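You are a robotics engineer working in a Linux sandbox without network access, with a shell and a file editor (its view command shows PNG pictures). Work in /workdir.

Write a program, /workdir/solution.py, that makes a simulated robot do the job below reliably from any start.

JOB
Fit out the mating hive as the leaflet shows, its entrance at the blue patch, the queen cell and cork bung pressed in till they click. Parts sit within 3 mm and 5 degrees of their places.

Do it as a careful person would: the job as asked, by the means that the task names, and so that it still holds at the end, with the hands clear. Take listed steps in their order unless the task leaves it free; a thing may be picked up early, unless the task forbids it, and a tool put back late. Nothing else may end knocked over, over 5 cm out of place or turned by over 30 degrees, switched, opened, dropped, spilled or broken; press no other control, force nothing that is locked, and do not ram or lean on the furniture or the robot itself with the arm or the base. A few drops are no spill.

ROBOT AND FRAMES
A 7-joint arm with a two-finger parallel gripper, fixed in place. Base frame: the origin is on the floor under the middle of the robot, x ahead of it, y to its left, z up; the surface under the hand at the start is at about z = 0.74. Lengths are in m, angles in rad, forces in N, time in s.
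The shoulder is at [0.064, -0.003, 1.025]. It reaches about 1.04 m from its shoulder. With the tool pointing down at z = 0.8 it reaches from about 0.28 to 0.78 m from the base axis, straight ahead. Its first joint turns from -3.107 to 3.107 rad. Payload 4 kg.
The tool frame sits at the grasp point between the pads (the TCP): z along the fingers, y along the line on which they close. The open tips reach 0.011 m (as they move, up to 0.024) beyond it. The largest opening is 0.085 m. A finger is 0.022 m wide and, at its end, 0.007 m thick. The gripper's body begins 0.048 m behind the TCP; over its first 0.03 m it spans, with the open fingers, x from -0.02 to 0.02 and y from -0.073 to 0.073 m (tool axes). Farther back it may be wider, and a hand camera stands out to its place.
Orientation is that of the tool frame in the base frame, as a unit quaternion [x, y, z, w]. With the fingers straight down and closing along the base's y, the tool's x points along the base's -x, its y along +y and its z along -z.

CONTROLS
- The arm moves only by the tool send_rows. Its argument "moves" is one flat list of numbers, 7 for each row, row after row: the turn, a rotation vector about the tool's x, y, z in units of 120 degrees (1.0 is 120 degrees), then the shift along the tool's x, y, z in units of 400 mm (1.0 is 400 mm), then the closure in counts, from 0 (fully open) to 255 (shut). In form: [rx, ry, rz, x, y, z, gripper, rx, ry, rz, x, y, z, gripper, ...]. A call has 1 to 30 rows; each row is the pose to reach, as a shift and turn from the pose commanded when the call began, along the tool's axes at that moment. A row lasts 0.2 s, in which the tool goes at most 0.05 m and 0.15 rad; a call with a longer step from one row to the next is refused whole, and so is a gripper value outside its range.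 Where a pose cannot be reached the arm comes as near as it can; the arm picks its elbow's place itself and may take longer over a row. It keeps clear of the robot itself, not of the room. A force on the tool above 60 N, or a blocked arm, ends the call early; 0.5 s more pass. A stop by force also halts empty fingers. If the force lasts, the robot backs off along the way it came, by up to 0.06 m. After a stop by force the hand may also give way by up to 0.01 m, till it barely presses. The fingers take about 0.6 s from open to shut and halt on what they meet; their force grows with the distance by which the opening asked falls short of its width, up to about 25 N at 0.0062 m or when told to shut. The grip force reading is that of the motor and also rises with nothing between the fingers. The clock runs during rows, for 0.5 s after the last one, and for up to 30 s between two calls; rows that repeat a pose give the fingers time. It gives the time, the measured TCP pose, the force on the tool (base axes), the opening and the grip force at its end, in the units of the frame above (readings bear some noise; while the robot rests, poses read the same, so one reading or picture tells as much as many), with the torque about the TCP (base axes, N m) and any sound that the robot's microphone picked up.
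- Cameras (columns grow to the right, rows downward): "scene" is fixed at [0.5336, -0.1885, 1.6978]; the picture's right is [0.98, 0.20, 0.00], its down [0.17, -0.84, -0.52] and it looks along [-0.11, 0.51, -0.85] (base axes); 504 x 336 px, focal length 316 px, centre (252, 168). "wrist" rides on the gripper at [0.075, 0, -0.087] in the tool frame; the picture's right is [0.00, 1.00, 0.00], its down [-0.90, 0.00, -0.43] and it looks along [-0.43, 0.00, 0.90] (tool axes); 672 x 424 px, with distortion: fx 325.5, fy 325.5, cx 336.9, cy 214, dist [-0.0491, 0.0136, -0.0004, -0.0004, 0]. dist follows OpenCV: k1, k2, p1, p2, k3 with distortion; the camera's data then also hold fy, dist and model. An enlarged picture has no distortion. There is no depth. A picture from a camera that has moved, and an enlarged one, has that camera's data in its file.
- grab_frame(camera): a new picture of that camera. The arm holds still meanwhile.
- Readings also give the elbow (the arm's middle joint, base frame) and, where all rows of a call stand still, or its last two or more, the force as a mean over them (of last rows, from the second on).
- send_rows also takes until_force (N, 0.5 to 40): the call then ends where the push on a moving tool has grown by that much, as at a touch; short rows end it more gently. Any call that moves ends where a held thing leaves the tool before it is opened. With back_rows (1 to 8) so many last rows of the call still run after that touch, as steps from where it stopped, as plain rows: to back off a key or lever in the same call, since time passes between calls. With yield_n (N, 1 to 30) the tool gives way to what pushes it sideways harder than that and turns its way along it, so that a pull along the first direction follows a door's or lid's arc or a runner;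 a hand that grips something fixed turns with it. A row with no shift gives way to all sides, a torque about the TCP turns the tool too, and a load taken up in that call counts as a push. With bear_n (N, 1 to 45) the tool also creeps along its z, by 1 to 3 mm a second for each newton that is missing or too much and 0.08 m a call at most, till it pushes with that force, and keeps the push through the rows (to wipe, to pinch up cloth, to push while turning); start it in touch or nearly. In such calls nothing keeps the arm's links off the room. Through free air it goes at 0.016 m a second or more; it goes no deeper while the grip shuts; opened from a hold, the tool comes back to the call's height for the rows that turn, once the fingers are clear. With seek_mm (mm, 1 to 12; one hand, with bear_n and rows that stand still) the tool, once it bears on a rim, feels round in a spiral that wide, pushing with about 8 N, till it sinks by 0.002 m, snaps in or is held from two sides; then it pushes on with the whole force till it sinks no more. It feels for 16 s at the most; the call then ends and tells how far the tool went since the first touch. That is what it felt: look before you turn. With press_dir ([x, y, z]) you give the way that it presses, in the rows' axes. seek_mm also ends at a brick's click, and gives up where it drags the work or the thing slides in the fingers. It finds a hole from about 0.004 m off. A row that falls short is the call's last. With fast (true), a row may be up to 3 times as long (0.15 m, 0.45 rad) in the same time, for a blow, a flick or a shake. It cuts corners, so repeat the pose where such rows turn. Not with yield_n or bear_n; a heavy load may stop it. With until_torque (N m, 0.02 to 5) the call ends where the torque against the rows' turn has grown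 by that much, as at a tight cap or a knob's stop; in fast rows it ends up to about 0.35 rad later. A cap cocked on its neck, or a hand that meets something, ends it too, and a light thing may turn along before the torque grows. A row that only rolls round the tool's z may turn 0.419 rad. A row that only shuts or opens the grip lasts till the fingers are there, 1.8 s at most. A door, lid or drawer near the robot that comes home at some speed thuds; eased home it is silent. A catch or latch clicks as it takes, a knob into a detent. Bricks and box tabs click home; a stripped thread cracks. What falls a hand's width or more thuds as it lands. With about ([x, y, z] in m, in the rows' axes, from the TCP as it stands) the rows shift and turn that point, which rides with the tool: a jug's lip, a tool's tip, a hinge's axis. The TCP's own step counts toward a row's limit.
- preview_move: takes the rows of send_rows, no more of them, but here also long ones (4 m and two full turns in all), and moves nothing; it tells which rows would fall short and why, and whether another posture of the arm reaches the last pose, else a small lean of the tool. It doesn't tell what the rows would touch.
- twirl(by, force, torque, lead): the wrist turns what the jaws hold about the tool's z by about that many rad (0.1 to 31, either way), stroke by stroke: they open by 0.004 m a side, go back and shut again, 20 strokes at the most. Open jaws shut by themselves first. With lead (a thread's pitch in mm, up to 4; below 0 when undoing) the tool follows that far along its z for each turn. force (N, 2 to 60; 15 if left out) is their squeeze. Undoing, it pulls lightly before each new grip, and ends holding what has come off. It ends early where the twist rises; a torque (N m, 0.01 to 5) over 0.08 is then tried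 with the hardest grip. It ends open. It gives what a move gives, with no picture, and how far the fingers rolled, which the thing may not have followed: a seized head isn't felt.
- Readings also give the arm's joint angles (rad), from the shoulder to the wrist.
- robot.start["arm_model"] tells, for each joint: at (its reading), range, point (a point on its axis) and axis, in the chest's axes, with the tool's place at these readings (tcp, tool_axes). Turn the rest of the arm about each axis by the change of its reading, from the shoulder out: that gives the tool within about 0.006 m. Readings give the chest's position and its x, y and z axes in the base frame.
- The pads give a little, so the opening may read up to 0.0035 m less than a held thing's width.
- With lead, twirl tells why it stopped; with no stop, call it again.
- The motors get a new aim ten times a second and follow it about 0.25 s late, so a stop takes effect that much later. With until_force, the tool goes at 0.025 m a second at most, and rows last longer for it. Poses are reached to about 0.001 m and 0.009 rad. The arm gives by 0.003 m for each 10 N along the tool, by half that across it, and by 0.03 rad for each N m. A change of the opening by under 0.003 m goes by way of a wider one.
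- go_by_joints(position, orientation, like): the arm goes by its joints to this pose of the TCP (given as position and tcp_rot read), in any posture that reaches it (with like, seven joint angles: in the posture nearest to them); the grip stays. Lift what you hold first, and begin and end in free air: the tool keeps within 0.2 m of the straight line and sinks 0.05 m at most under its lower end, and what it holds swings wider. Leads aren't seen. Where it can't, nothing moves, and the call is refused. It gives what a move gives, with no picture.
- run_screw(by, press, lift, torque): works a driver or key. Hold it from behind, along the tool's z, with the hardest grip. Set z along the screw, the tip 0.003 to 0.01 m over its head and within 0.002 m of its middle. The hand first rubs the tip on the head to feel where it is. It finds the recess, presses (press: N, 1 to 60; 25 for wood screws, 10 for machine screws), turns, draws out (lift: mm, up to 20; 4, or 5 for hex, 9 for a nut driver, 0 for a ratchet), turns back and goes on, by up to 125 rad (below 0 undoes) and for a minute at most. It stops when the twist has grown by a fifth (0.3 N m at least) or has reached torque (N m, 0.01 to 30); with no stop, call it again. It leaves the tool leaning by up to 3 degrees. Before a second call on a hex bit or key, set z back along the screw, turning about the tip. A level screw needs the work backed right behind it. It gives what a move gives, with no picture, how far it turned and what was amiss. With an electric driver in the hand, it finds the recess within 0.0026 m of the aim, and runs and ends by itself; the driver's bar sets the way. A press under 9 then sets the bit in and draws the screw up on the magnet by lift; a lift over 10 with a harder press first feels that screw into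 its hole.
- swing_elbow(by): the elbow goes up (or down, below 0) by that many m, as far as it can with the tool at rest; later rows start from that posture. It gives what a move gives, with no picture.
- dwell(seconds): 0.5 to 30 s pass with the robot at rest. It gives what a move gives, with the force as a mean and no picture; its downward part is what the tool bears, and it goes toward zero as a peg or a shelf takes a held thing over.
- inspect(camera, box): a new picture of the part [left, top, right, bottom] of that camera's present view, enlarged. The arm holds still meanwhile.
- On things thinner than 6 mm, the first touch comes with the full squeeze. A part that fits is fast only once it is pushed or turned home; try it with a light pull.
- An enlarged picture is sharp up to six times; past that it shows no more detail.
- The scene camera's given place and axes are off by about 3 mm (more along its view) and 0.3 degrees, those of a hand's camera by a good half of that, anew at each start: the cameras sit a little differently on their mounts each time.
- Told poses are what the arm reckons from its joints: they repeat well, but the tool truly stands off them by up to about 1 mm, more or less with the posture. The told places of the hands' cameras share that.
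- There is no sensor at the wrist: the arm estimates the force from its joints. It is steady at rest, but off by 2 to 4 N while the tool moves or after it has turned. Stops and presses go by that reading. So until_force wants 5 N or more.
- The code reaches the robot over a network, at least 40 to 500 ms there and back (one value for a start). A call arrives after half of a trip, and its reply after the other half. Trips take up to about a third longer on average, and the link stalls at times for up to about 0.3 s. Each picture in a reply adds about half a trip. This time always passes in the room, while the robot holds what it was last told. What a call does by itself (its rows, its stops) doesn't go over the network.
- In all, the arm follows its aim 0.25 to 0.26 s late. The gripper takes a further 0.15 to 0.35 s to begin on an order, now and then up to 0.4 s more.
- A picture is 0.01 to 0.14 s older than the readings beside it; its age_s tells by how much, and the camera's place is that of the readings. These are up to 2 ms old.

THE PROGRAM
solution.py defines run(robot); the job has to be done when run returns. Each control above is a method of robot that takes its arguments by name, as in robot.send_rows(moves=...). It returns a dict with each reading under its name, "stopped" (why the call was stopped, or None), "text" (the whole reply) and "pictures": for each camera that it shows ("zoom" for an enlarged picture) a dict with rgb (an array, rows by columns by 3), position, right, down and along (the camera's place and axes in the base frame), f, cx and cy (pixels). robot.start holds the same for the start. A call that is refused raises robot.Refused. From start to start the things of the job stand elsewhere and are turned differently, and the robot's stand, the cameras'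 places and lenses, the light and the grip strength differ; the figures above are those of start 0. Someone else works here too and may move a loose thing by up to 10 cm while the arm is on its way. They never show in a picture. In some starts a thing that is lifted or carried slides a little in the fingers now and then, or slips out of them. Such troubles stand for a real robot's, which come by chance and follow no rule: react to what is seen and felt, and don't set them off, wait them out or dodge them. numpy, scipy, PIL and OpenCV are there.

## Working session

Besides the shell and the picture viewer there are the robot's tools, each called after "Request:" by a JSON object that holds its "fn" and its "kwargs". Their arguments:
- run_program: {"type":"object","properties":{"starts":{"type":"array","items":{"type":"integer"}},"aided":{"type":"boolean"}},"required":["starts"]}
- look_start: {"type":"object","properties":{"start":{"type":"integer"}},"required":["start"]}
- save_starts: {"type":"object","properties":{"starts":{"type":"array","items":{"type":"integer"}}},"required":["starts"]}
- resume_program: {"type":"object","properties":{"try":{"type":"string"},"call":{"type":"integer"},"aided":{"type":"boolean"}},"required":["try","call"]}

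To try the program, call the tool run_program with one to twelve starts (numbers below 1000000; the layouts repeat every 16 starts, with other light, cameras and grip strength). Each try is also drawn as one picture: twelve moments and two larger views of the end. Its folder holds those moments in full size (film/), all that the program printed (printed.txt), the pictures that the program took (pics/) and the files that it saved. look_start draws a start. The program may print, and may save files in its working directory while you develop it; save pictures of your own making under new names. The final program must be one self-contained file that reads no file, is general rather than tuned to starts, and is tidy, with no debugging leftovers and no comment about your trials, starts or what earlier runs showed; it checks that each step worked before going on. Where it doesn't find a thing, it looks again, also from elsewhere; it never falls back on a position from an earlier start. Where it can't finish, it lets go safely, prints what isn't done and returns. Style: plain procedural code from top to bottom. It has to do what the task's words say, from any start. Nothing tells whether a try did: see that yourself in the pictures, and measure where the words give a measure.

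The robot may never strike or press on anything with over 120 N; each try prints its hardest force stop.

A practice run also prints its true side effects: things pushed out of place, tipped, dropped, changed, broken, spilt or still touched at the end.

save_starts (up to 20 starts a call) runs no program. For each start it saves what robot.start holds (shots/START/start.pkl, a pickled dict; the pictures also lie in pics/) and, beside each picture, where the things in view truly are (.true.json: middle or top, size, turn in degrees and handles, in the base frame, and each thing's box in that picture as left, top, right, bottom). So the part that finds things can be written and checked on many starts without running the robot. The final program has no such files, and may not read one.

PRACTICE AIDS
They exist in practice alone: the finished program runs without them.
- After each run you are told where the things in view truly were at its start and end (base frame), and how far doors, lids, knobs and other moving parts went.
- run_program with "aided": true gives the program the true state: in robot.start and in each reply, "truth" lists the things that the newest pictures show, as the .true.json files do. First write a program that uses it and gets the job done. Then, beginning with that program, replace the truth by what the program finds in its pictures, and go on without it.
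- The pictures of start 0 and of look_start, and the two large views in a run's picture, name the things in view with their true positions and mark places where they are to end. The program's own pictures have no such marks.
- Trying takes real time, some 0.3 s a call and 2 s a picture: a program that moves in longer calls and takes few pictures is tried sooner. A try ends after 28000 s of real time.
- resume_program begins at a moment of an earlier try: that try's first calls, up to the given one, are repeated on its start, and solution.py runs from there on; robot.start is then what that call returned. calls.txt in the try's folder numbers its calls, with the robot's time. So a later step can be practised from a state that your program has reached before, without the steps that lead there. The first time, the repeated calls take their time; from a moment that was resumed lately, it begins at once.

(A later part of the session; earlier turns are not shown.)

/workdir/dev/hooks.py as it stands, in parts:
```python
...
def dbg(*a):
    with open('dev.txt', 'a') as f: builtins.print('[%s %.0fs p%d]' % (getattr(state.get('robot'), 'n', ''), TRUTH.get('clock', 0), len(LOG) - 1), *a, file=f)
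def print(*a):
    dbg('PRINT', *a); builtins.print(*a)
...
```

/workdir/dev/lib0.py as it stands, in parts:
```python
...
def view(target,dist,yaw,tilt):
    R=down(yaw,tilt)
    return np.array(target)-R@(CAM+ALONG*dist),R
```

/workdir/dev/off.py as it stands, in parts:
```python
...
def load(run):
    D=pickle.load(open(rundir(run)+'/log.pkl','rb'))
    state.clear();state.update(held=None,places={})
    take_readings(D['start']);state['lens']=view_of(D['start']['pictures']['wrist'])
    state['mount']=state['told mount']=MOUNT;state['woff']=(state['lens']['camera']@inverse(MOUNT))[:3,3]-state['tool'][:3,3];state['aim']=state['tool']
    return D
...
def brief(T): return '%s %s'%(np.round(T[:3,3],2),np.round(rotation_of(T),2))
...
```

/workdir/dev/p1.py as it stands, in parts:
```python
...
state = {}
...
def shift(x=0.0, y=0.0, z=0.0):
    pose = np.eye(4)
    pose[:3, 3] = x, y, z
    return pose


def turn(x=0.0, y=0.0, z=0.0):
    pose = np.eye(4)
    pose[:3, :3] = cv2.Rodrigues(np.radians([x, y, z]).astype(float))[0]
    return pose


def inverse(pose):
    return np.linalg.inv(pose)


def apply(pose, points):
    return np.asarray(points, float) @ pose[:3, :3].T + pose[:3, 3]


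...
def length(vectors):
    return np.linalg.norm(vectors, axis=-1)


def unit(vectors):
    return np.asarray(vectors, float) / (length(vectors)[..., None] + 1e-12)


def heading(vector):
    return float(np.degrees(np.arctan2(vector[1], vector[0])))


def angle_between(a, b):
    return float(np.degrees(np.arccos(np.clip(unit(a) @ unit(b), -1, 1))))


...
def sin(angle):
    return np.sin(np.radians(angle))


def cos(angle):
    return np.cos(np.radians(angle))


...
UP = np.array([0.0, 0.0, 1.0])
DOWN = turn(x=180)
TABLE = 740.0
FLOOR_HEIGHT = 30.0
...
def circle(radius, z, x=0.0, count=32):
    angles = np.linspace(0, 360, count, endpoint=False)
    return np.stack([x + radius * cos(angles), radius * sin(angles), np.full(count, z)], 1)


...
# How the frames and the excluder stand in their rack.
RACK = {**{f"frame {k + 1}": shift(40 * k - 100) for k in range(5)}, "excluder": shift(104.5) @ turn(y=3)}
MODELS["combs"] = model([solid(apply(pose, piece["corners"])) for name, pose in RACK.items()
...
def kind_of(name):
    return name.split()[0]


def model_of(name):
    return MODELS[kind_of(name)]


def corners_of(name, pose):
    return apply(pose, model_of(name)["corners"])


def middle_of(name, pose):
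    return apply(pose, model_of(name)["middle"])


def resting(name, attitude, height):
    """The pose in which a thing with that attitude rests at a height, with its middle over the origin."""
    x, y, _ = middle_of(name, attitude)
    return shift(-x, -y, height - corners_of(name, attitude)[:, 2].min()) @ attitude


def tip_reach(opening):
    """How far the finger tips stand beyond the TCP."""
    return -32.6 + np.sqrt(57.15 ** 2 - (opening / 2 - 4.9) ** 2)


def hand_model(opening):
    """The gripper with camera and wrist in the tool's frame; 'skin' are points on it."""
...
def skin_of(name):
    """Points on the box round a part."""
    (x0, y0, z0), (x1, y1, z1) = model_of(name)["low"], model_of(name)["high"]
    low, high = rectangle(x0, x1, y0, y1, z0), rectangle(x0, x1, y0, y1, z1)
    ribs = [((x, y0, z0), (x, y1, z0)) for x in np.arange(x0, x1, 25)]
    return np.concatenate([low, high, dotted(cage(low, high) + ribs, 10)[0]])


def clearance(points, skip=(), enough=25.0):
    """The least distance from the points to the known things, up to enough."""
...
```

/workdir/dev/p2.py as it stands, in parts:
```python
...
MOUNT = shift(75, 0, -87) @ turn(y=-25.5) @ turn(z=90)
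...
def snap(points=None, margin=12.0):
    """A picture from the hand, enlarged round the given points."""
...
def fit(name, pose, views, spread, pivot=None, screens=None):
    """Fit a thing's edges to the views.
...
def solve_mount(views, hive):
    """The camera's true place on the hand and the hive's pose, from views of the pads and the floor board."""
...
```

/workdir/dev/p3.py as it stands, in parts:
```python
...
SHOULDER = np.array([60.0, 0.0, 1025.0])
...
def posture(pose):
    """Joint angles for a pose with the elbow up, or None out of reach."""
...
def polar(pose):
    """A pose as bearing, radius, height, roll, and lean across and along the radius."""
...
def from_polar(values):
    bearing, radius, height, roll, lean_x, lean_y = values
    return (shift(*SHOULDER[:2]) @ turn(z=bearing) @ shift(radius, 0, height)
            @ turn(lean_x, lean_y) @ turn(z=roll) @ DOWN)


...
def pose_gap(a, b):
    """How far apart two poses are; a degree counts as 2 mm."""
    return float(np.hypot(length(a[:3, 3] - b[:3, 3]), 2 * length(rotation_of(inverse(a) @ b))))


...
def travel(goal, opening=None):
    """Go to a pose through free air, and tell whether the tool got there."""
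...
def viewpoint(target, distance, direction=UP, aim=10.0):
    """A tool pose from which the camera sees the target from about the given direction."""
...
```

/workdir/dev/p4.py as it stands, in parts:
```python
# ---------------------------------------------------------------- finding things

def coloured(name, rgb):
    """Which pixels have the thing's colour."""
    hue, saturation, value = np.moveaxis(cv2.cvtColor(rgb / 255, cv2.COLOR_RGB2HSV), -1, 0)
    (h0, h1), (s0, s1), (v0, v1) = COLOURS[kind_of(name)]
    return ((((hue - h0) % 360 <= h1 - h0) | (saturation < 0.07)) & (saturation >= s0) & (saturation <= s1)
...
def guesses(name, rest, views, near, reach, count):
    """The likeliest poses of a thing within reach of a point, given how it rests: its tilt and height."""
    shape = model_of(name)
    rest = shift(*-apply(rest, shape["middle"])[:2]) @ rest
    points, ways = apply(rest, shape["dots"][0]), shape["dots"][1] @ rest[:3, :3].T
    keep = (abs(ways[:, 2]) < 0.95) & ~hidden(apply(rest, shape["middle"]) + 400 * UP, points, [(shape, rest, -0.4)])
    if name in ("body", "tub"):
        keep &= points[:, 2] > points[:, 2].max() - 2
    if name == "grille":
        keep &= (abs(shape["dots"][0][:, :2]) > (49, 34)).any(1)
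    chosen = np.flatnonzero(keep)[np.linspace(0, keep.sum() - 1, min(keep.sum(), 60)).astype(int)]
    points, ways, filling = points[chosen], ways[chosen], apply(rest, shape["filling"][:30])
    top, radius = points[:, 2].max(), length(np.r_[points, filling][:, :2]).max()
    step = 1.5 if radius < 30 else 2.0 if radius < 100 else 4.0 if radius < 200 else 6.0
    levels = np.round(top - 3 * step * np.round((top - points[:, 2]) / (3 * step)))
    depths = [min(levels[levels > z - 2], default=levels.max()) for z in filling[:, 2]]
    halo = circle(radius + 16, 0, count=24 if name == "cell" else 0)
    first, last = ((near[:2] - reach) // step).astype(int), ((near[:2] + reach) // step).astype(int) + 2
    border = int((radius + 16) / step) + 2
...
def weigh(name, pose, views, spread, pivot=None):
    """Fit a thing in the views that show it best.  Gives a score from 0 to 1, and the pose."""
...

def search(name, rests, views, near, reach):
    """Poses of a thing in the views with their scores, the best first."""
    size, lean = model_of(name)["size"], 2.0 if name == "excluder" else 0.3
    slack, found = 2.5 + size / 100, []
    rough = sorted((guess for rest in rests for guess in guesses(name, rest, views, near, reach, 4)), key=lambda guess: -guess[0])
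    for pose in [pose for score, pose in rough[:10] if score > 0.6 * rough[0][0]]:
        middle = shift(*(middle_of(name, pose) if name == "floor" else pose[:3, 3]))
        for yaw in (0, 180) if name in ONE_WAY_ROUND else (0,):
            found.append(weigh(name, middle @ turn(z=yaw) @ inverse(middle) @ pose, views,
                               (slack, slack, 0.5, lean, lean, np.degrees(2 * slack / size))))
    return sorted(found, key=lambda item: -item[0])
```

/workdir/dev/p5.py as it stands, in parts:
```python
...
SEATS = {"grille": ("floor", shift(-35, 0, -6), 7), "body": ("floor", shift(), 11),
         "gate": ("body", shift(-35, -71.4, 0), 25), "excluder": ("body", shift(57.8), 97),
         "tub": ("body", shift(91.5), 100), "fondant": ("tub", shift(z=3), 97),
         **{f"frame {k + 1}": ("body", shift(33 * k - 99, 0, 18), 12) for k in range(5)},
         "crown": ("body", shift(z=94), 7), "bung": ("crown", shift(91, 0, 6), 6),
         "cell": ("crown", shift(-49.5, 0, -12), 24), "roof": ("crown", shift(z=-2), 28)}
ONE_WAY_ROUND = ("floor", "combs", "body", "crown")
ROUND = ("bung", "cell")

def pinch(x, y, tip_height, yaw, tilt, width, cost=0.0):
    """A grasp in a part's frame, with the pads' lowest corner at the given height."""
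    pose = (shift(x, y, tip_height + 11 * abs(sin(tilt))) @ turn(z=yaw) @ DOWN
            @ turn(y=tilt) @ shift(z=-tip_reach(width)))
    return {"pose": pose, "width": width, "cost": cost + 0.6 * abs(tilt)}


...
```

View /workdir/tmp/a.png

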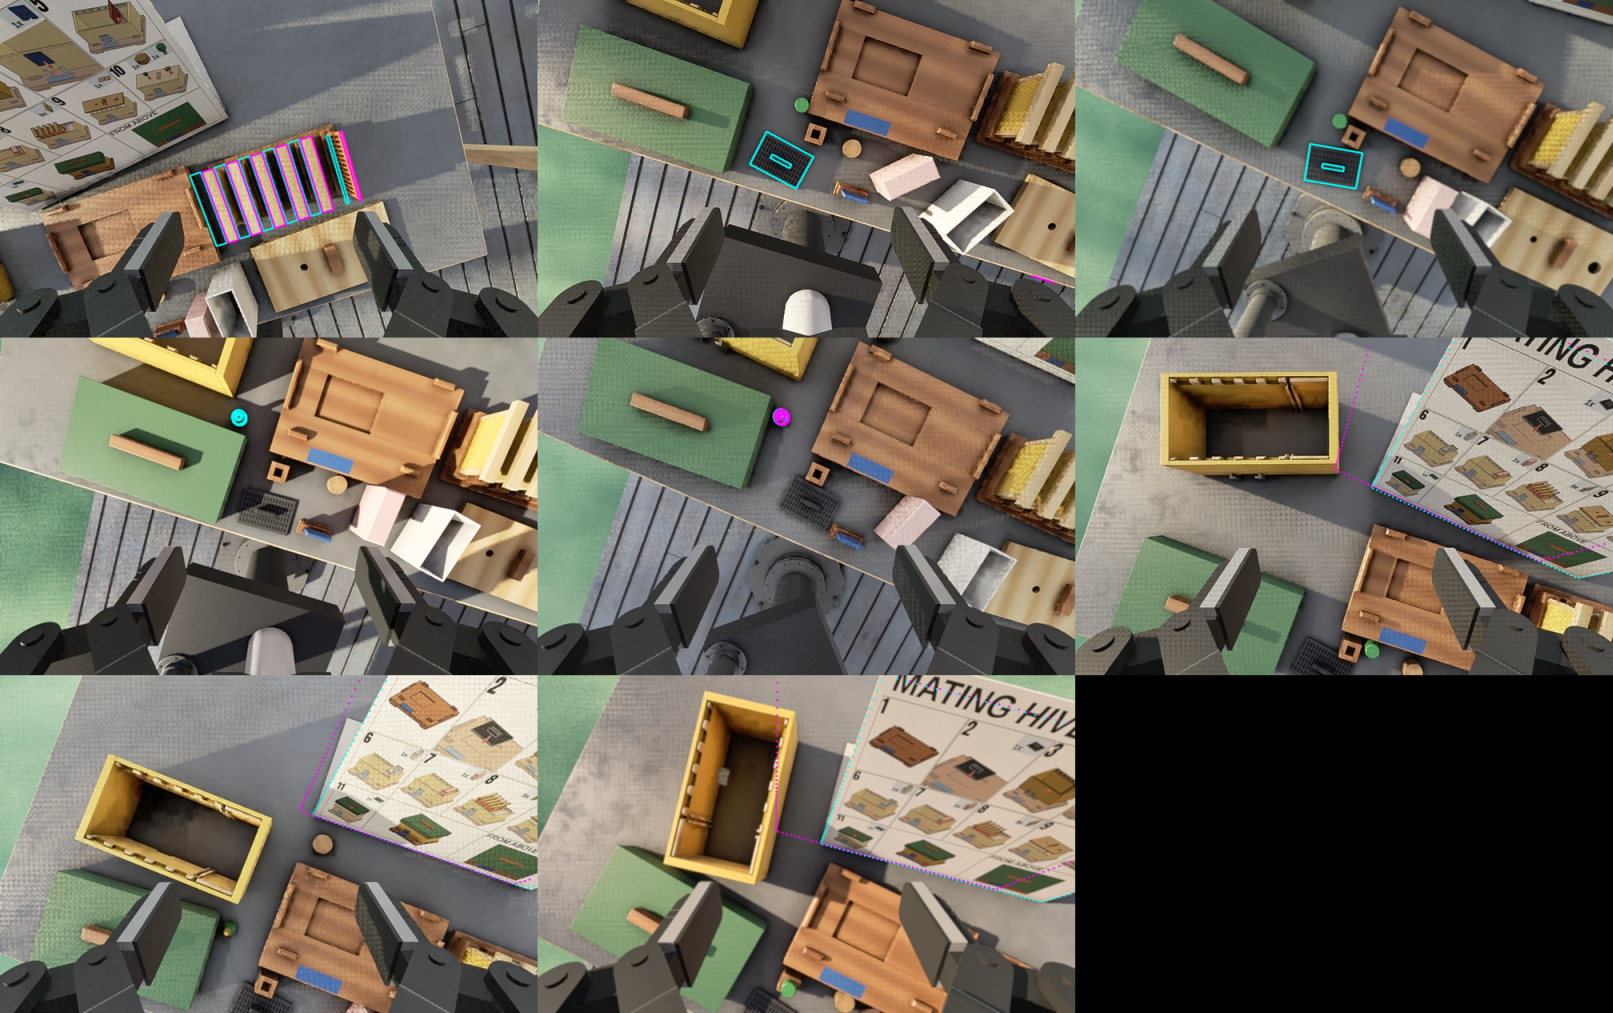

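```bash
cd /workdir; python3 - <<'EOF'
s=open('dev/p1.py').read()
s=s.replace('40 * k - 100','40 * k - 80').replace('shift(104.5)','shift(124.7)').replace('x=109.5','x=129.7')
open('dev/p1.py','w').write(s)
s=open('dev/p4.py').read()
s=s.replace('''    if name == "grille":
        keep &= (abs(shape["dots"][0][:, :2]) > (49, 34)).any(1)
''','')
a=s.index('def search')
s=s[:a]+'''def search(name, rests, views, near, reach):
    """Poses of a thing in the views with their scores, the likeliest first."""
    size, lean = model_of(name)["size"], 2.0 if name == "excluder" else 0.3
    slack, found = 2.5 + size / 100, []
    spread = (slack, slack, 0.5, lean, lean, np.degrees(2 * slack / size))
    rough = best_first(guess for rest in rests for guess in guesses(name, rest, views, near, reach, 5))
    for likeness, pose in [guess for guess in rough[:12] if guess[0] > 0.6 * rough[0][0]]:
        middle = shift(*(middle_of(name, pose) if name == "floor" else pose[:3, 3]))
        trials = [middle @ turn(z=yaw) @ inverse(middle) @ pose for yaw in ((0, 180) if name in ONE_WAY_ROUND else (0,))]
        if name == "leaflet":
            trials = [pose @ shift(x) for x in range(-120, 121, 20)]
        score, pose = best_first(weigh(name, trial, views, spread) for trial in trials)[0]
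        found.append((likeness * score, score, pose))
    return [(score, pose) for _, score, pose in best_first(found)]


def best_first(items):
    return sorted(items, key=lambda item: -item[0])


def rests_of(name):
    """The ways in which a thing may rest on the table or in its holder."""
    attitudes = [turn(y=tilt) for tilt in ((0, 90, 180) if name in ROUND else (0,))]
    holder = {"gate": 5, "cell": 3, "combs": 8, "frame": 8, "excluder": 8}.get(kind_of(name))
    rests = [resting(name, attitude, TABLE) for attitude in attitudes if name in ROUND or not holder]
    return rests + ([shift(z=TABLE + holder)] if holder else [])


def look_over(point, distance, direction=UP):
    pose = viewpoint(point, distance, direction)
    return pose is not None and travel(pose, 85)


def confirm(name, rests, candidates):
    """Look closely at the candidates till one of them proves to be the thing, and note its place."""
    tried = []
    for _, pose in candidates:
        middle = middle_of(name, pose)
        if len(tried) == 4 or any(length(middle - other) < 15 for other in tried):
            continue
        tried.append(middle)
        if look_over(middle, 260 + model_of(name)["size"] / 3):
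            found = best_first(search(name, rests, [snap(corners_of(name, pose), 25)], middle, 20))
            dbg('confirm', name, [(round(s, 2), brief(p)) for s, p in found[:2]])
            if found and found[0][0] > SURE:
                state["places"][name] = found[0][1]
                return True
    return False


def hunt(name, near, reach):
    """Search for a thing round a point, from more and more places."""
    state["places"].pop(name, None)
    views, rests = [], rests_of(name)
    for k, offset in enumerate([np.zeros(3), *circle(0.7 * reach, 0, count=6)[[0, 2, 4, 1, 3, 5]]]):
        if look_over(np.r_[near[:2], TABLE] + offset, 420):
            views.append(snap())
            if k % 2 == 0 and confirm(name, rests, search(name, rests, views, near, reach)):
                return True
    return False


def find_floor():
    """Sweep the camera round the robot till it sees the floor board, and gauge the camera on it."""
    bearing = polar(state["aim"])[0]
    for swing in (0, -35, 35, -70, 70, -105, 105):
        spot = from_polar((np.clip(bearing + swing, -150, 150), 480, TABLE, 0, 0, 0))[:3, 3]
        if look_over(spot, 520):
            rests = [shift(z=TABLE + FLOOR_HEIGHT)]
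            candidates = [found for found in search("floor", rests, [snap()], spot, 450) if found[0] > 0.3]
            if confirm("floor", rests, candidates[:2]):
                return True
    return False


def survey():
    """Look over the whole table and note where everything is."""
    middle = state["places"]["floor"][:3, 3] * (1, 1, 0) + TABLE * UP
    around = shift(*middle) @ turn(z=heading(middle - SHOULDER) - 90)
    views = [snap(corners_of("pads", state["tool"]), 3), snap(corners_of("floor", state["places"]["floor"]))]
    for x, y in ((130, -150), (430, -130), (300, 80), (-220, 150), (-480, 130), (-430, -130), (-130, -150)):
        if look_over(apply(around, (x, y, 0)), 470):
            views.append(snap())
    state["mount"], state["places"]["floor"] = solve_mount(views, state["places"]["floor"])
    dbg('mount', brief(inverse(MOUNT) @ state["mount"]), brief(state["places"]["floor"]))
    views = [dict(view, camera=view["tool"] @ state["mount"]) for view in views[2:]]
    for _, pose in search("leaflet", rests_of("leaflet"), views, apply(around, (0, 280, 0)), 250)[:1]:
        state["places"]["leaflet"] = pose
    for name in ("body", "roof", "crown", "combs", "tub", "fondant", "gate", "grille", "bung", "cell", "block"):
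        if name == "block" and "cell" in state["places"] and corners_of("cell", state["places"]["cell"])[:, 2].min() > TABLE + 2:
            continue
        candidates = search(name, rests_of(name), views, middle, 650)
        if not confirm(name, rests_of(name), candidates[:1 if name == "block" else None]) and name != "block":
            hunt(name, middle, 600)
    if "combs" in state["places"]:
        combs = state["places"].pop("combs")
        for name, place in RACK.items():
            state["places"][name], state["places"]["rack of " + name] = combs @ place, combs @ shift(*place[:3, 3])
    if "gate" in state["places"]:
        state["places"]["stand"] = state["places"]["gate"]
    state["table"] = ConvexHull(np.concatenate(
        [corners_of(name, pose)[:, :2] for name, pose in state["places"].items() if name != "robot"])).equations


'''
s=s.replace('''finding things

''','''finding things

SURE = 0.45


''',1)
open('dev/p4.py','w').write(s)

s=open('dev/p5.py').read()
a=s.index('def pinch')
s=s[:a].rstrip()+'''
# Where a part is pinched: x, the yaw of the fingers, the width between them, half the breadth of the faces that
# they press, and how far down and up these faces the pads may go.
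PINCHES = {"grille": (0, 0, 8, 20, 5.5, 16), "gate": (0, 90, 44, 3.3, 31, 20), "excluder": (0, 90, 4, 54, 74, 22),
           "tub": (0, 90, 50, 53, 79, 20), "fondant": (0, 90, 36, 45, 66, 20), "frame": (0, 90, 18, 61, 67, 90),
           "crown": (10, 90, 20, 20, 13.5, 25), "roof": (0, 0, 20, 20, 43.5, 57),
           "bung": (0, 0, 34, 17, 7.5, 18.5), "cell": (0, 0, 24, 12, 25.3, 36.7)}


def pinch(spot, tilt, width, cost=0.0):
    """A grasp in a part's frame, with the middle of the finger tips at the spot."""
    return {"pose": spot @ DOWN @ turn(y=tilt) @ shift(z=-tip_reach(width)), "width": width, "cost": cost}


def grasps_for(name):
    tilts = [side * tilt for tilt in (8, 16, 24, 32, 40, 48, 56, 75, 90, 105, 124, 132, 140, 160) for side in (1, -1)] + [0, 180]
    if name == "body":
        spots = [(x, y, 0, 12, abs(x) / 5) for x in (0, -33, 30, -66, -90, 90) for y in (-62, 62)]
        spots += [(x, y, 90, 11, 12 + abs(y) / 4) for x in (-124.5, 124.5) for y in (0, -25, 25)]
        return [pinch(shift(x, y, 70 + 11 * abs(sin(tilt))) @ turn(z=yaw + flip), tilt, width, cost)
                for x, y, yaw, width, cost in spots for flip in (0, 180) for tilt in tilts if abs(tilt) <= 40]
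    x, yaw, width, half, low, high = PINCHES[kind_of(name)]
    grasps = []
    for tilt in tilts:
        aside = np.sign(tilt) * min(half - 1.2 - 11 * abs(cos(tilt)), (20 - half) * sin(tilt) ** 2)
        height = low + 11 * abs(sin(tilt)) if abs(tilt) <= 90 else high - 11 * abs(sin(tilt))
        grasps += [pinch(shift(x) @ turn(z=yaw + flip) @ shift(aside, 0, height), tilt, width)
                   for flip in ((0, 180) if name in ONE_WAY_ROUND else (0,))]
    return grasps


def spins_of(name):
    """The turns that leave a part as it is."""
    return [turn(z=yaw) for yaw in range(0, 360, 360 if name in ONE_WAY_ROUND else 10 if name in ROUND else 180)]


def seat_of(name):
    base, place, _ = SEATS[name]
    return state["places"][base] @ place


def hand_room(tool, opening, name, enough=6.0):
    """How much room the hand has at a pose and on its way straight down to it."""
    skin = apply(tool, hand_model(opening)["skin"])
    if skin[:, 2].min() < TABLE - 1 or skin[hand_model(opening)["skin"][:, 2] < -10, 2].min() < TABLE + 6:
        return -9.0
    return clearance(np.concatenate([skin, skin + 12 * UP, skin[::3] + 60 * UP]), (name,), enough)


def strain(tool, rise):
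    """How awkward a pose and the one above it are for the arm; endless out of reach."""
    lean = angle_between(tool[:3, 2], -UP)
    joints = posture(tool) if lean < 62 else None
    if joints is None or posture(shift(z=rise) @ tool) is None:
        return np.inf
    return (0.6 * lean + 0.02 * abs(joints[6]) + 0.2 * max(0.0, abs(joints[6]) - 140)
            + 0.3 * max(0.0, 40 - joints[3]) + 0.3 * max(0.0, joints[5] - 100))


def taking_cost(name, tool, width):
    """What it costs to get the fingers round a part, and how wide they should open."""
    room, spare = max((min(hand_room(tool, width + spare, name), spare / 2), spare) for spare in (14, 9, 5, 3))
    return 0.7 * (6 - room) ** 2 + 40 * max(0.0, 1.5 - room) if room > 0.3 else np.inf, width + spare


def putting_cost(name, tool, width):
    """What it costs to let a part go, and how far above its place that must be for the fingers to fit."""
    for height in range(34 if name in ("tub", "fondant") else 12 if kind_of(name) == "frame" else 1):
        if hand_room(shift(z=height) @ tool, width + 4, name, 1.0) > 0.4:
            return 3.0 * height, height
    return np.inf, 0


def cheapest(name, grasp, poses, rise, cost_at, limit):
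    """The best of a part's poses for a grasp: its cost, the pose, and the detail that cost_at gives."""
    best = limit, None, None
    for effort, k in sorted((strain(pose @ grasp["pose"], rise), k) for k, pose in enumerate(poses)):
        if effort >= best[0]:
            break
        cost, detail = cost_at(name, poses[k] @ grasp["pose"], grasp["width"])
        cost += sum(60 for failed in state["failures"] if pose_gap(failed, poses[k] @ grasp["pose"]) < 25)
        if effort + cost < best[0]:
            best = effort + cost, poses[k], detail
    return best


def plan_move(name, targets, rise):
    """The best way to take a part from where it is to one of the targets, or None."""
    pose, best = state["places"][name], {"cost": 1000}
    if name in ROUND and abs(pose[2, 2]) < 0.9:
        pose = pose @ turn(z=heading(pose[2, :2]))
    sources = [pose @ spin for spin in spins_of(name)]
    for grasp in sorted(grasps_for(name), key=lambda grasp: grasp["cost"] + 30 * (pose @ grasp["pose"])[2, 2]):
        limit = best["cost"] - grasp["cost"]
        if min(strain(target @ grasp["pose"], rise) for target in targets) >= limit:
            continue
        taking, source, opening = cheapest(name, grasp, sources, 45, taking_cost, limit)
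        putting, target, height = cheapest(name, grasp, targets, rise, putting_cost, limit - taking)
        if target is not None:
            best = dict(grasp, cost=grasp["cost"] + taking + putting, source=source, target=target, opening=opening,
                        height=height)
    return best if "target" in best else None


def bench_poses(name, attitudes):
    """Poses of a part on the freest patches of the table."""
    spots = [from_polar((bearing, radius, TABLE + 8, 0, 0, 0))[:3, 3]
             for bearing in np.arange(-150, 150, 2.5) for radius in range(360, 661, 25)]
    radius = model_of(name)["size"] / 2
    rooms = [(min(clearance([spot], (name,), radius + 90), 1.5 * inside), spot) for spot in spots
             for inside in [-(state["table"] @ np.r_[spot[:2], 1]).max()] if inside > 30]
    chosen = []
    for _, spot in best_first((room - 0.05 * abs(length(spot - SHOULDER) - 580), spot) for room, spot in rooms):
        if len(chosen) < 2 and all(length(spot - other) > 100 for other in chosen):
            chosen.append(spot)
    poses = [shift(*spot[:2]) @ turn(z=yaw) @ resting(name, attitude, TABLE)
             for spot in chosen for yaw in range(0, 360, 20) for attitude in attitudes]
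    return [pose for pose in poses if clearance(apply(pose, skin_of(name)), (name,)) > 8]


def plan_for(name):
    """A move into the part's seat or, failing that, to a pose from which it can get there."""
    plan = plan_move(name, [seat_of(name) @ spin for spin in spins_of(name)], SEATS[name][2] + 30)
    if plan:
        return dict(plan, seated=True)
    attitude = shift(*-state["places"][name][:3, 3]) @ state["places"][name]
    stages = [[np.eye(4)]]
    if attitude[2, 2] < 0.7:
        stages += [[turn(y=90), turn(y=-90)], [attitude]]
    for attitudes in stages:
        targets = bench_poses(name, attitudes)
        plan = targets and plan_move(name, targets, 45)
        if plan:
            return dict(plan, seated=False)
    return None


'''
open('dev/p5.py','w').write(s)
EOF
cat > tmp/plan.py <<'EOF'
exec(open('/workdir/dev/off.py').read())
LAY=pickle.load(open('tmp/lay.pkl','rb'))
for k in map(int,sys.argv[1].split(',')):
    state.update(places=dict(LAY[k]),failures=[]);t0=time.time();out='%2d'%k
    state["table"] = ConvexHull(np.concatenate([corners_of(name, pose)[:, :2] for name, pose in state["places"].items() if name != "robot"])).equations
    for n in SEATS:
        for it in range(4):
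            p=plan_for(n)
            if p is None: out+=' | %s NONE'%n;state['places'][n]=seat_of(n);break
            a,b=p['source']@p['pose'],p['target']@p['pose']
            if p['cost']-3*p['height']>25 or k==0 or not p['seated']: out+=' | %s%s c%.0f h%d o%d lean %.0f/%.0f roll %.0f/%.0f'%(n,'' if p['seated'] else '*',p['cost'],p['height'],p['opening']-p['width'],angle_between(a[:3,2],-UP),angle_between(b[:3,2],-UP),polar(a)[3],polar(b)[3])
            state['places'][n]=p['target'] if not p['seated'] else seat_of(n)
            if p['seated']: break
    print(out,'%.0fs'%(time.time()-t0),flush=True)
EOF
export OMP_NUM_THREADS=1 OPENBLAS_NUM_THREADS=1; python3 tmp/plan.py 0,1,2,3,4,5,6,7 & python3 tmp/plan.py 8,9,10,11,12,13,14,15; wait
```

```text
 0 | grille c3 h0 o14 lean 0/0 roll 59/80 | body c22 h0 o14 lean 0/0 roll 49/-102 | gate c20 h0 o14 lean 16/16 roll -13/-11 | excluder c3 h0 o14 lean 0/0 roll 28/-1 | tub c63 h21 o14 lean 0/0 roll 12/2 | fondant c75 h25 o14 lean 0/0 roll -1/2 | frame 1 c37 h10 o9 lean 0/0 roll 11/-16 | frame 2 c22 h5 o9 lean 0/0 roll 15/-13 | frame 3 c17 h5 o9 lean 0/0 roll 18/-10 | frame 4 c22 h5 o9 lean 0/0 roll 22/-7 | frame 5 c16 h5 o14 lean 0/0 roll 25/-4 | crown c1 h0 o14 lean 0/0 roll 35/-6 | bung c3 h0 o14 lean 0/0 roll 141/2 | cell c8 h0 o14 lean 0/0 roll 18/-1 | roof c3 h0 o14 lean 0/0 roll 44/83 8s
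 8 | gate c30 h0 o14 lean 16/16 roll 1/178 | cell* c54 h0 o14 lean 40/50 roll -7/5 | cell* c0 h0 o14 lean 0/0 roll 5/-5 | cell* c0 h0 o14 lean 0/0 roll -5/-5 | cell* c0 h0 o14 lean 0/0 roll -5/-5 21s
 1 | cell* c57 h0 o9 lean 48/42 roll -86/-5 | cell* c0 h0 o14 lean 0/0 roll -5/5 | cell c59 h0 o14 lean 34/56 roll 5/3 13s
 9 7s
10 | gate* c4 h0 o9 lean 0/0 roll 1/-2 9s
11 6s
 2 | gate c28 h0 o14 lean 16/16 roll -11/170 | bung NONE | cell* c58 h0 o9 lean 40/50 roll 118/-10 | cell* c0 h0 o14 lean 0/0 roll -10/0 | cell* c0 h0 o14 lean 0/0 roll 0/0 | cell* c0 h0 o14 lean 0/0 roll 0/0 27s
12 9s
13 6s
 3 | bung NONE | cell* c15 h0 o5 lean 0/0 roll 69/4 | cell* c54 h0 o14 lean 56/34 roll 5/2 | cell c55 h0 o14 lean 34/56 roll 3/87 17s
14 | gate* c32 h0 o3 lean 0/0 roll -10/0 10s
15 | cell NONE 8s
 4 | body c51 h0 o14 lean 24/24 roll -1/10 | cell c42 h0 o5 lean 24/24 roll 18/3 12s
 5 | gate c28 h0 o14 lean 16/16 roll -11/170 7s
 6 8s
 7 | body c34 h0 o14 lean 8/8 roll -11/92 8s
```

```bash
cd /workdir; python3 - <<'EOF'
s=open('dev/p5.py').read()
s=s.replace('''"crown": ("body", shift(z=94), 7), "bung": ("crown", shift(91, 0, 6), 6),
         "cell": ("crown", shift(-49.5, 0, -12), 24), "roof"''','''"crown": ("body", shift(z=94), 7), "cell": ("crown", shift(-49.5, 0, -12), 24),
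         "bung": ("crown", shift(91, 0, 6), 6), "roof"''').replace('shift(91.5)','shift(91.3)')
a=s.index('PINCHES = ');b=s.index('def pinch')
s=s[:a]+'''PINCHES = {"grille": [(0, 0, 8, 20, 5.5, None)], "gate": [(0, 90, 44, 3.3, 31, 20)],
           "excluder": [(0, 90, 4, 54, 74, 22)], "tub": [(0, 90, 50, 53, 79, 20)],
           "fondant": [(0, 90, 36, 45, 66, 20)], "frame": [(0, 90, 18, 61, 68, None)],
           "crown": [(10, 90, 20, 20, 13.5, None)], "roof": [(0, 0, 20, 20, 43.5, None)],
           "bung": [(0, 0, 34, 17, 7.5, 18.5)],
           "cell": [(0, 0, 24, 12, 25.3, 36.7), (0, 0, 24, 16, 25.3, 36.7), (0, 0, 14, 14, None, 23)]}
AMPLE = 2.0


'''+s[b:]
a=s.index('    x, yaw, width, half, low, high = PINCHES');b=s.index('def spins_of')
s=s[:a]+'''    grasps = []
    for rank, (x, yaw, width, half, low, high) in enumerate(PINCHES[kind_of(name)]):
        for tilt in [tilt for tilt in tilts if (low if abs(tilt) <= 90 else high)]:
            aside = np.sign(tilt) * min(half - 1.2 - 11 * abs(cos(tilt)), (20 - half) * sin(tilt) ** 2)
            height = low + 11 * abs(sin(tilt)) if abs(tilt) <= 90 else high - 11 * abs(sin(tilt))
            grasps += [pinch(shift(x) @ turn(z=yaw + flip) @ shift(aside, 0, height), tilt, width, 12 * rank)
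                       for flip in ((0, 180) if name in ONE_WAY_ROUND else (0,))]
    return grasps


'''+s[b:]
s=s.replace('''"""What it costs to get the fingers round a part, and how wide they should open."""''','''"""What it costs to get the fingers round a part, how wide they should open, and the room that they have."""''')
s=s.replace('''    return 0.7 * (6 - room) ** 2 + 40 * max(0.0, 1.5 - room) if room > 0.3 else np.inf, width + spare''','''    cost = 0.7 * (6 - room) ** 2 + 60 * max(0.0, AMPLE - room) if room > 0.3 else np.inf
    return cost, {"opening": min(85, width + spare), "room": room}''')
s=s.replace('return 3.0 * height, height','return 3.0 * height, {"height": height}').replace('return np.inf, 0\n','return np.inf, {}\n')
s=s.replace('the pose, and the detail that','the pose, and the details that')
s=s.replace('taking, source, opening = ','taking, source, at_source = ').replace('putting, target, height = ','putting, target, at_target = ')
s=s.replace('''source=source, target=target, opening=opening,
                        height=height)''','''name=name, source=source, target=target,
                        **at_source, **at_target)''')
a=s.index('def bench_poses')
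s=s[:a]+'''def bench_poses(name, attitudes):
    """Poses of a part on the freest patches of the table; a lying part's top does not point away from the robot."""
    spots = [from_polar((bearing, radius, TABLE + 8, 0, 0, 0))[:3, 3]
             for bearing in np.arange(-150, 150, 2.5) for radius in range(360, 661, 25)]
    radius = model_of(name)["size"] / 2
    rooms = [(min(clearance([spot], enough=radius + 90), 1.5 * inside), spot) for spot in spots
             for inside in [-(state["table"] @ np.r_[spot[:2], 1]).max()] if inside > 30]
    chosen = []
    for _, spot in best_first((room - 0.05 * abs(length(spot - SHOULDER) - 580), spot) for room, spot in rooms):
        if len(chosen) < 2 and all(length(spot - other) > 100 for other in chosen):
            chosen.append(spot)
    poses = [shift(*spot[:2]) @ turn(z=yaw) @ resting(name, attitude, TABLE)
             for spot in chosen for yaw in range(0, 360, 20) for attitude in attitudes]
    return [pose for pose in poses if clearance(apply(pose, skin_of(name)), (name,)) > 8
            and pose[:2, 2] @ unit((pose[:3, 3] - SHOULDER)[:2]) < 0.3]


def plan_aside(name, attitudes=None):
    """A move to a free patch of the table."""
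    targets = bench_poses(name, attitudes or [state["places"][name]])
    return plan_move(name, targets, 45) if targets else None


def ample(plan):
    return plan is not None and plan["room"] >= AMPLE


def plan_onward(name):
    """A move into the part's seat or, failing that, to a pose from which it gets there more easily."""
    plans = [plan_move(name, [seat_of(name) @ spin for spin in spins_of(name)], SEATS[name][2] + 30)]
    plans[0] = plans[0] and dict(plans[0], seated=True)
    upward = state["places"][name][2, 2]
    for attitudes, useful in (([np.eye(4)], name != "gate" and upward > -0.7), ([turn(y=90), turn(y=-90)], upward < -0.5),
                              (None, upward < 0.7)):
        if useful and not ample(plans[-1]):
            plans.append(plan_aside(name, attitudes))
    return plans[-1] if ample(plans[-1]) else next((plan for plan in plans if plan), None)


def plan_if(name, changes):
    """The move that a part would get if other things stood elsewhere, or nowhere (None)."""
    places = state["places"]
    state["places"] = {other: pose for other, pose in {**places, **changes}.items() if pose is not None}
    plan = plan_onward(name)
    state["places"] = places
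    return plan


def plan_for(name):
    """The next move toward seating a part.  That may be to put a thing aside that is in the way."""
    places = state["places"]
    if name == "body":
        for small in ROUND:
            built = {other: None for other in list(SEATS)[:list(SEATS).index(small)]}
            built.update(body=seat_of("body"), crown=seat_of("body") @ SEATS["crown"][1])
            if small in places and small not in state["set aside"] and not ample(plan_if(small, built)):
                aside = plan_aside(small)
                if ample(aside):
                    return aside
    plan = plan_onward(name)
    others = [other for other in SEATS if other in places and other not in (name, *RACK, "gate", *state["done"], *state["set aside"])]
    for other in sorted(others, key=lambda other: model_of(other)["size"]) if not ample(plan) else ():
        if length(apply(places[other], skin_of(other)) - middle_of(name, places[name])).min() < 200:
            aside = plan_aside(other) if ample(plan_if(name, {other: None})) else None
            if ample(aside) or aside and not plan:
                return aside
    return plan


'''
open('dev/p5.py','w').write(s)
s=open('tmp/plan.py').read()
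s=s.replace("failures=[])","failures=[],done=[]);state['set aside']=[]").replace("(n,'' if p['seated']","(p['name'],'' if p['seated']").replace("p['seated']","p.get('seated')").replace("state['places'][n]=p['target'] if","state['set aside']+=[p['name']]*(p['name']!=n);state['places'][p['name']]=p['target'] if").replace("if p.get('seated'): break","if p.get('seated'): state['done'].append(n);break").replace(' or k==0','')
open('tmp/plan.py','w').write(s)
EOF
export OMP_NUM_THREADS=1 OPENBLAS_NUM_THREADS=1; python3 tmp/plan.py 0,1,2,3,4,5,6,7 & python3 tmp/plan.py 8,9,10,11,12,13,14,15; wait
```

```text
 0 9s
 8 | gate c30 h0 o14 lean 16/16 roll 1/178 | cell* c56 h0 o14 lean 40/50 roll -7/91 | cell c56 h0 o14 lean 42/48 roll 87/-3 27s
 1 | cell* c57 h0 o14 lean 48/42 roll 104/-54 | cell c56 h0 o14 lean 42/48 roll 122/3 21s
 9 8s
10 | fondant* c1 h0 o14 lean 0/0 roll -34/1 | gate c30 h0 o14 lean 16/16 roll 1/178 14s
 2 | gate c28 h0 o14 lean 16/16 roll -11/170 | cell* c66 h0 o5 lean 48/42 roll 97/81 | cell c56 h0 o14 lean 34/56 roll 77/31 25s
11 9s
12 15s
13 8s
 3 | bung* c14 h0 o14 lean 8/8 roll -4/0 | cell* c87 h0 o5 lean 56/34 roll 9/2 | cell c55 h0 o14 lean 34/56 roll 3/87 26s
14 | fondant* c0 h0 o14 lean 0/0 roll 6/-4 | gate c28 h0 o14 lean 16/16 roll -9/171 16s
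15 | cell NONE 23s
 4 | cell* c28 h0 o14 lean 16/16 roll -12/7 | body c51 h0 o14 lean 24/24 roll -1/10 38s
 5 | gate c28 h0 o14 lean 16/16 roll -11/170 11s
 6 16s
 7 | body c34 h0 o14 lean 8/8 roll -11/92 12s
```

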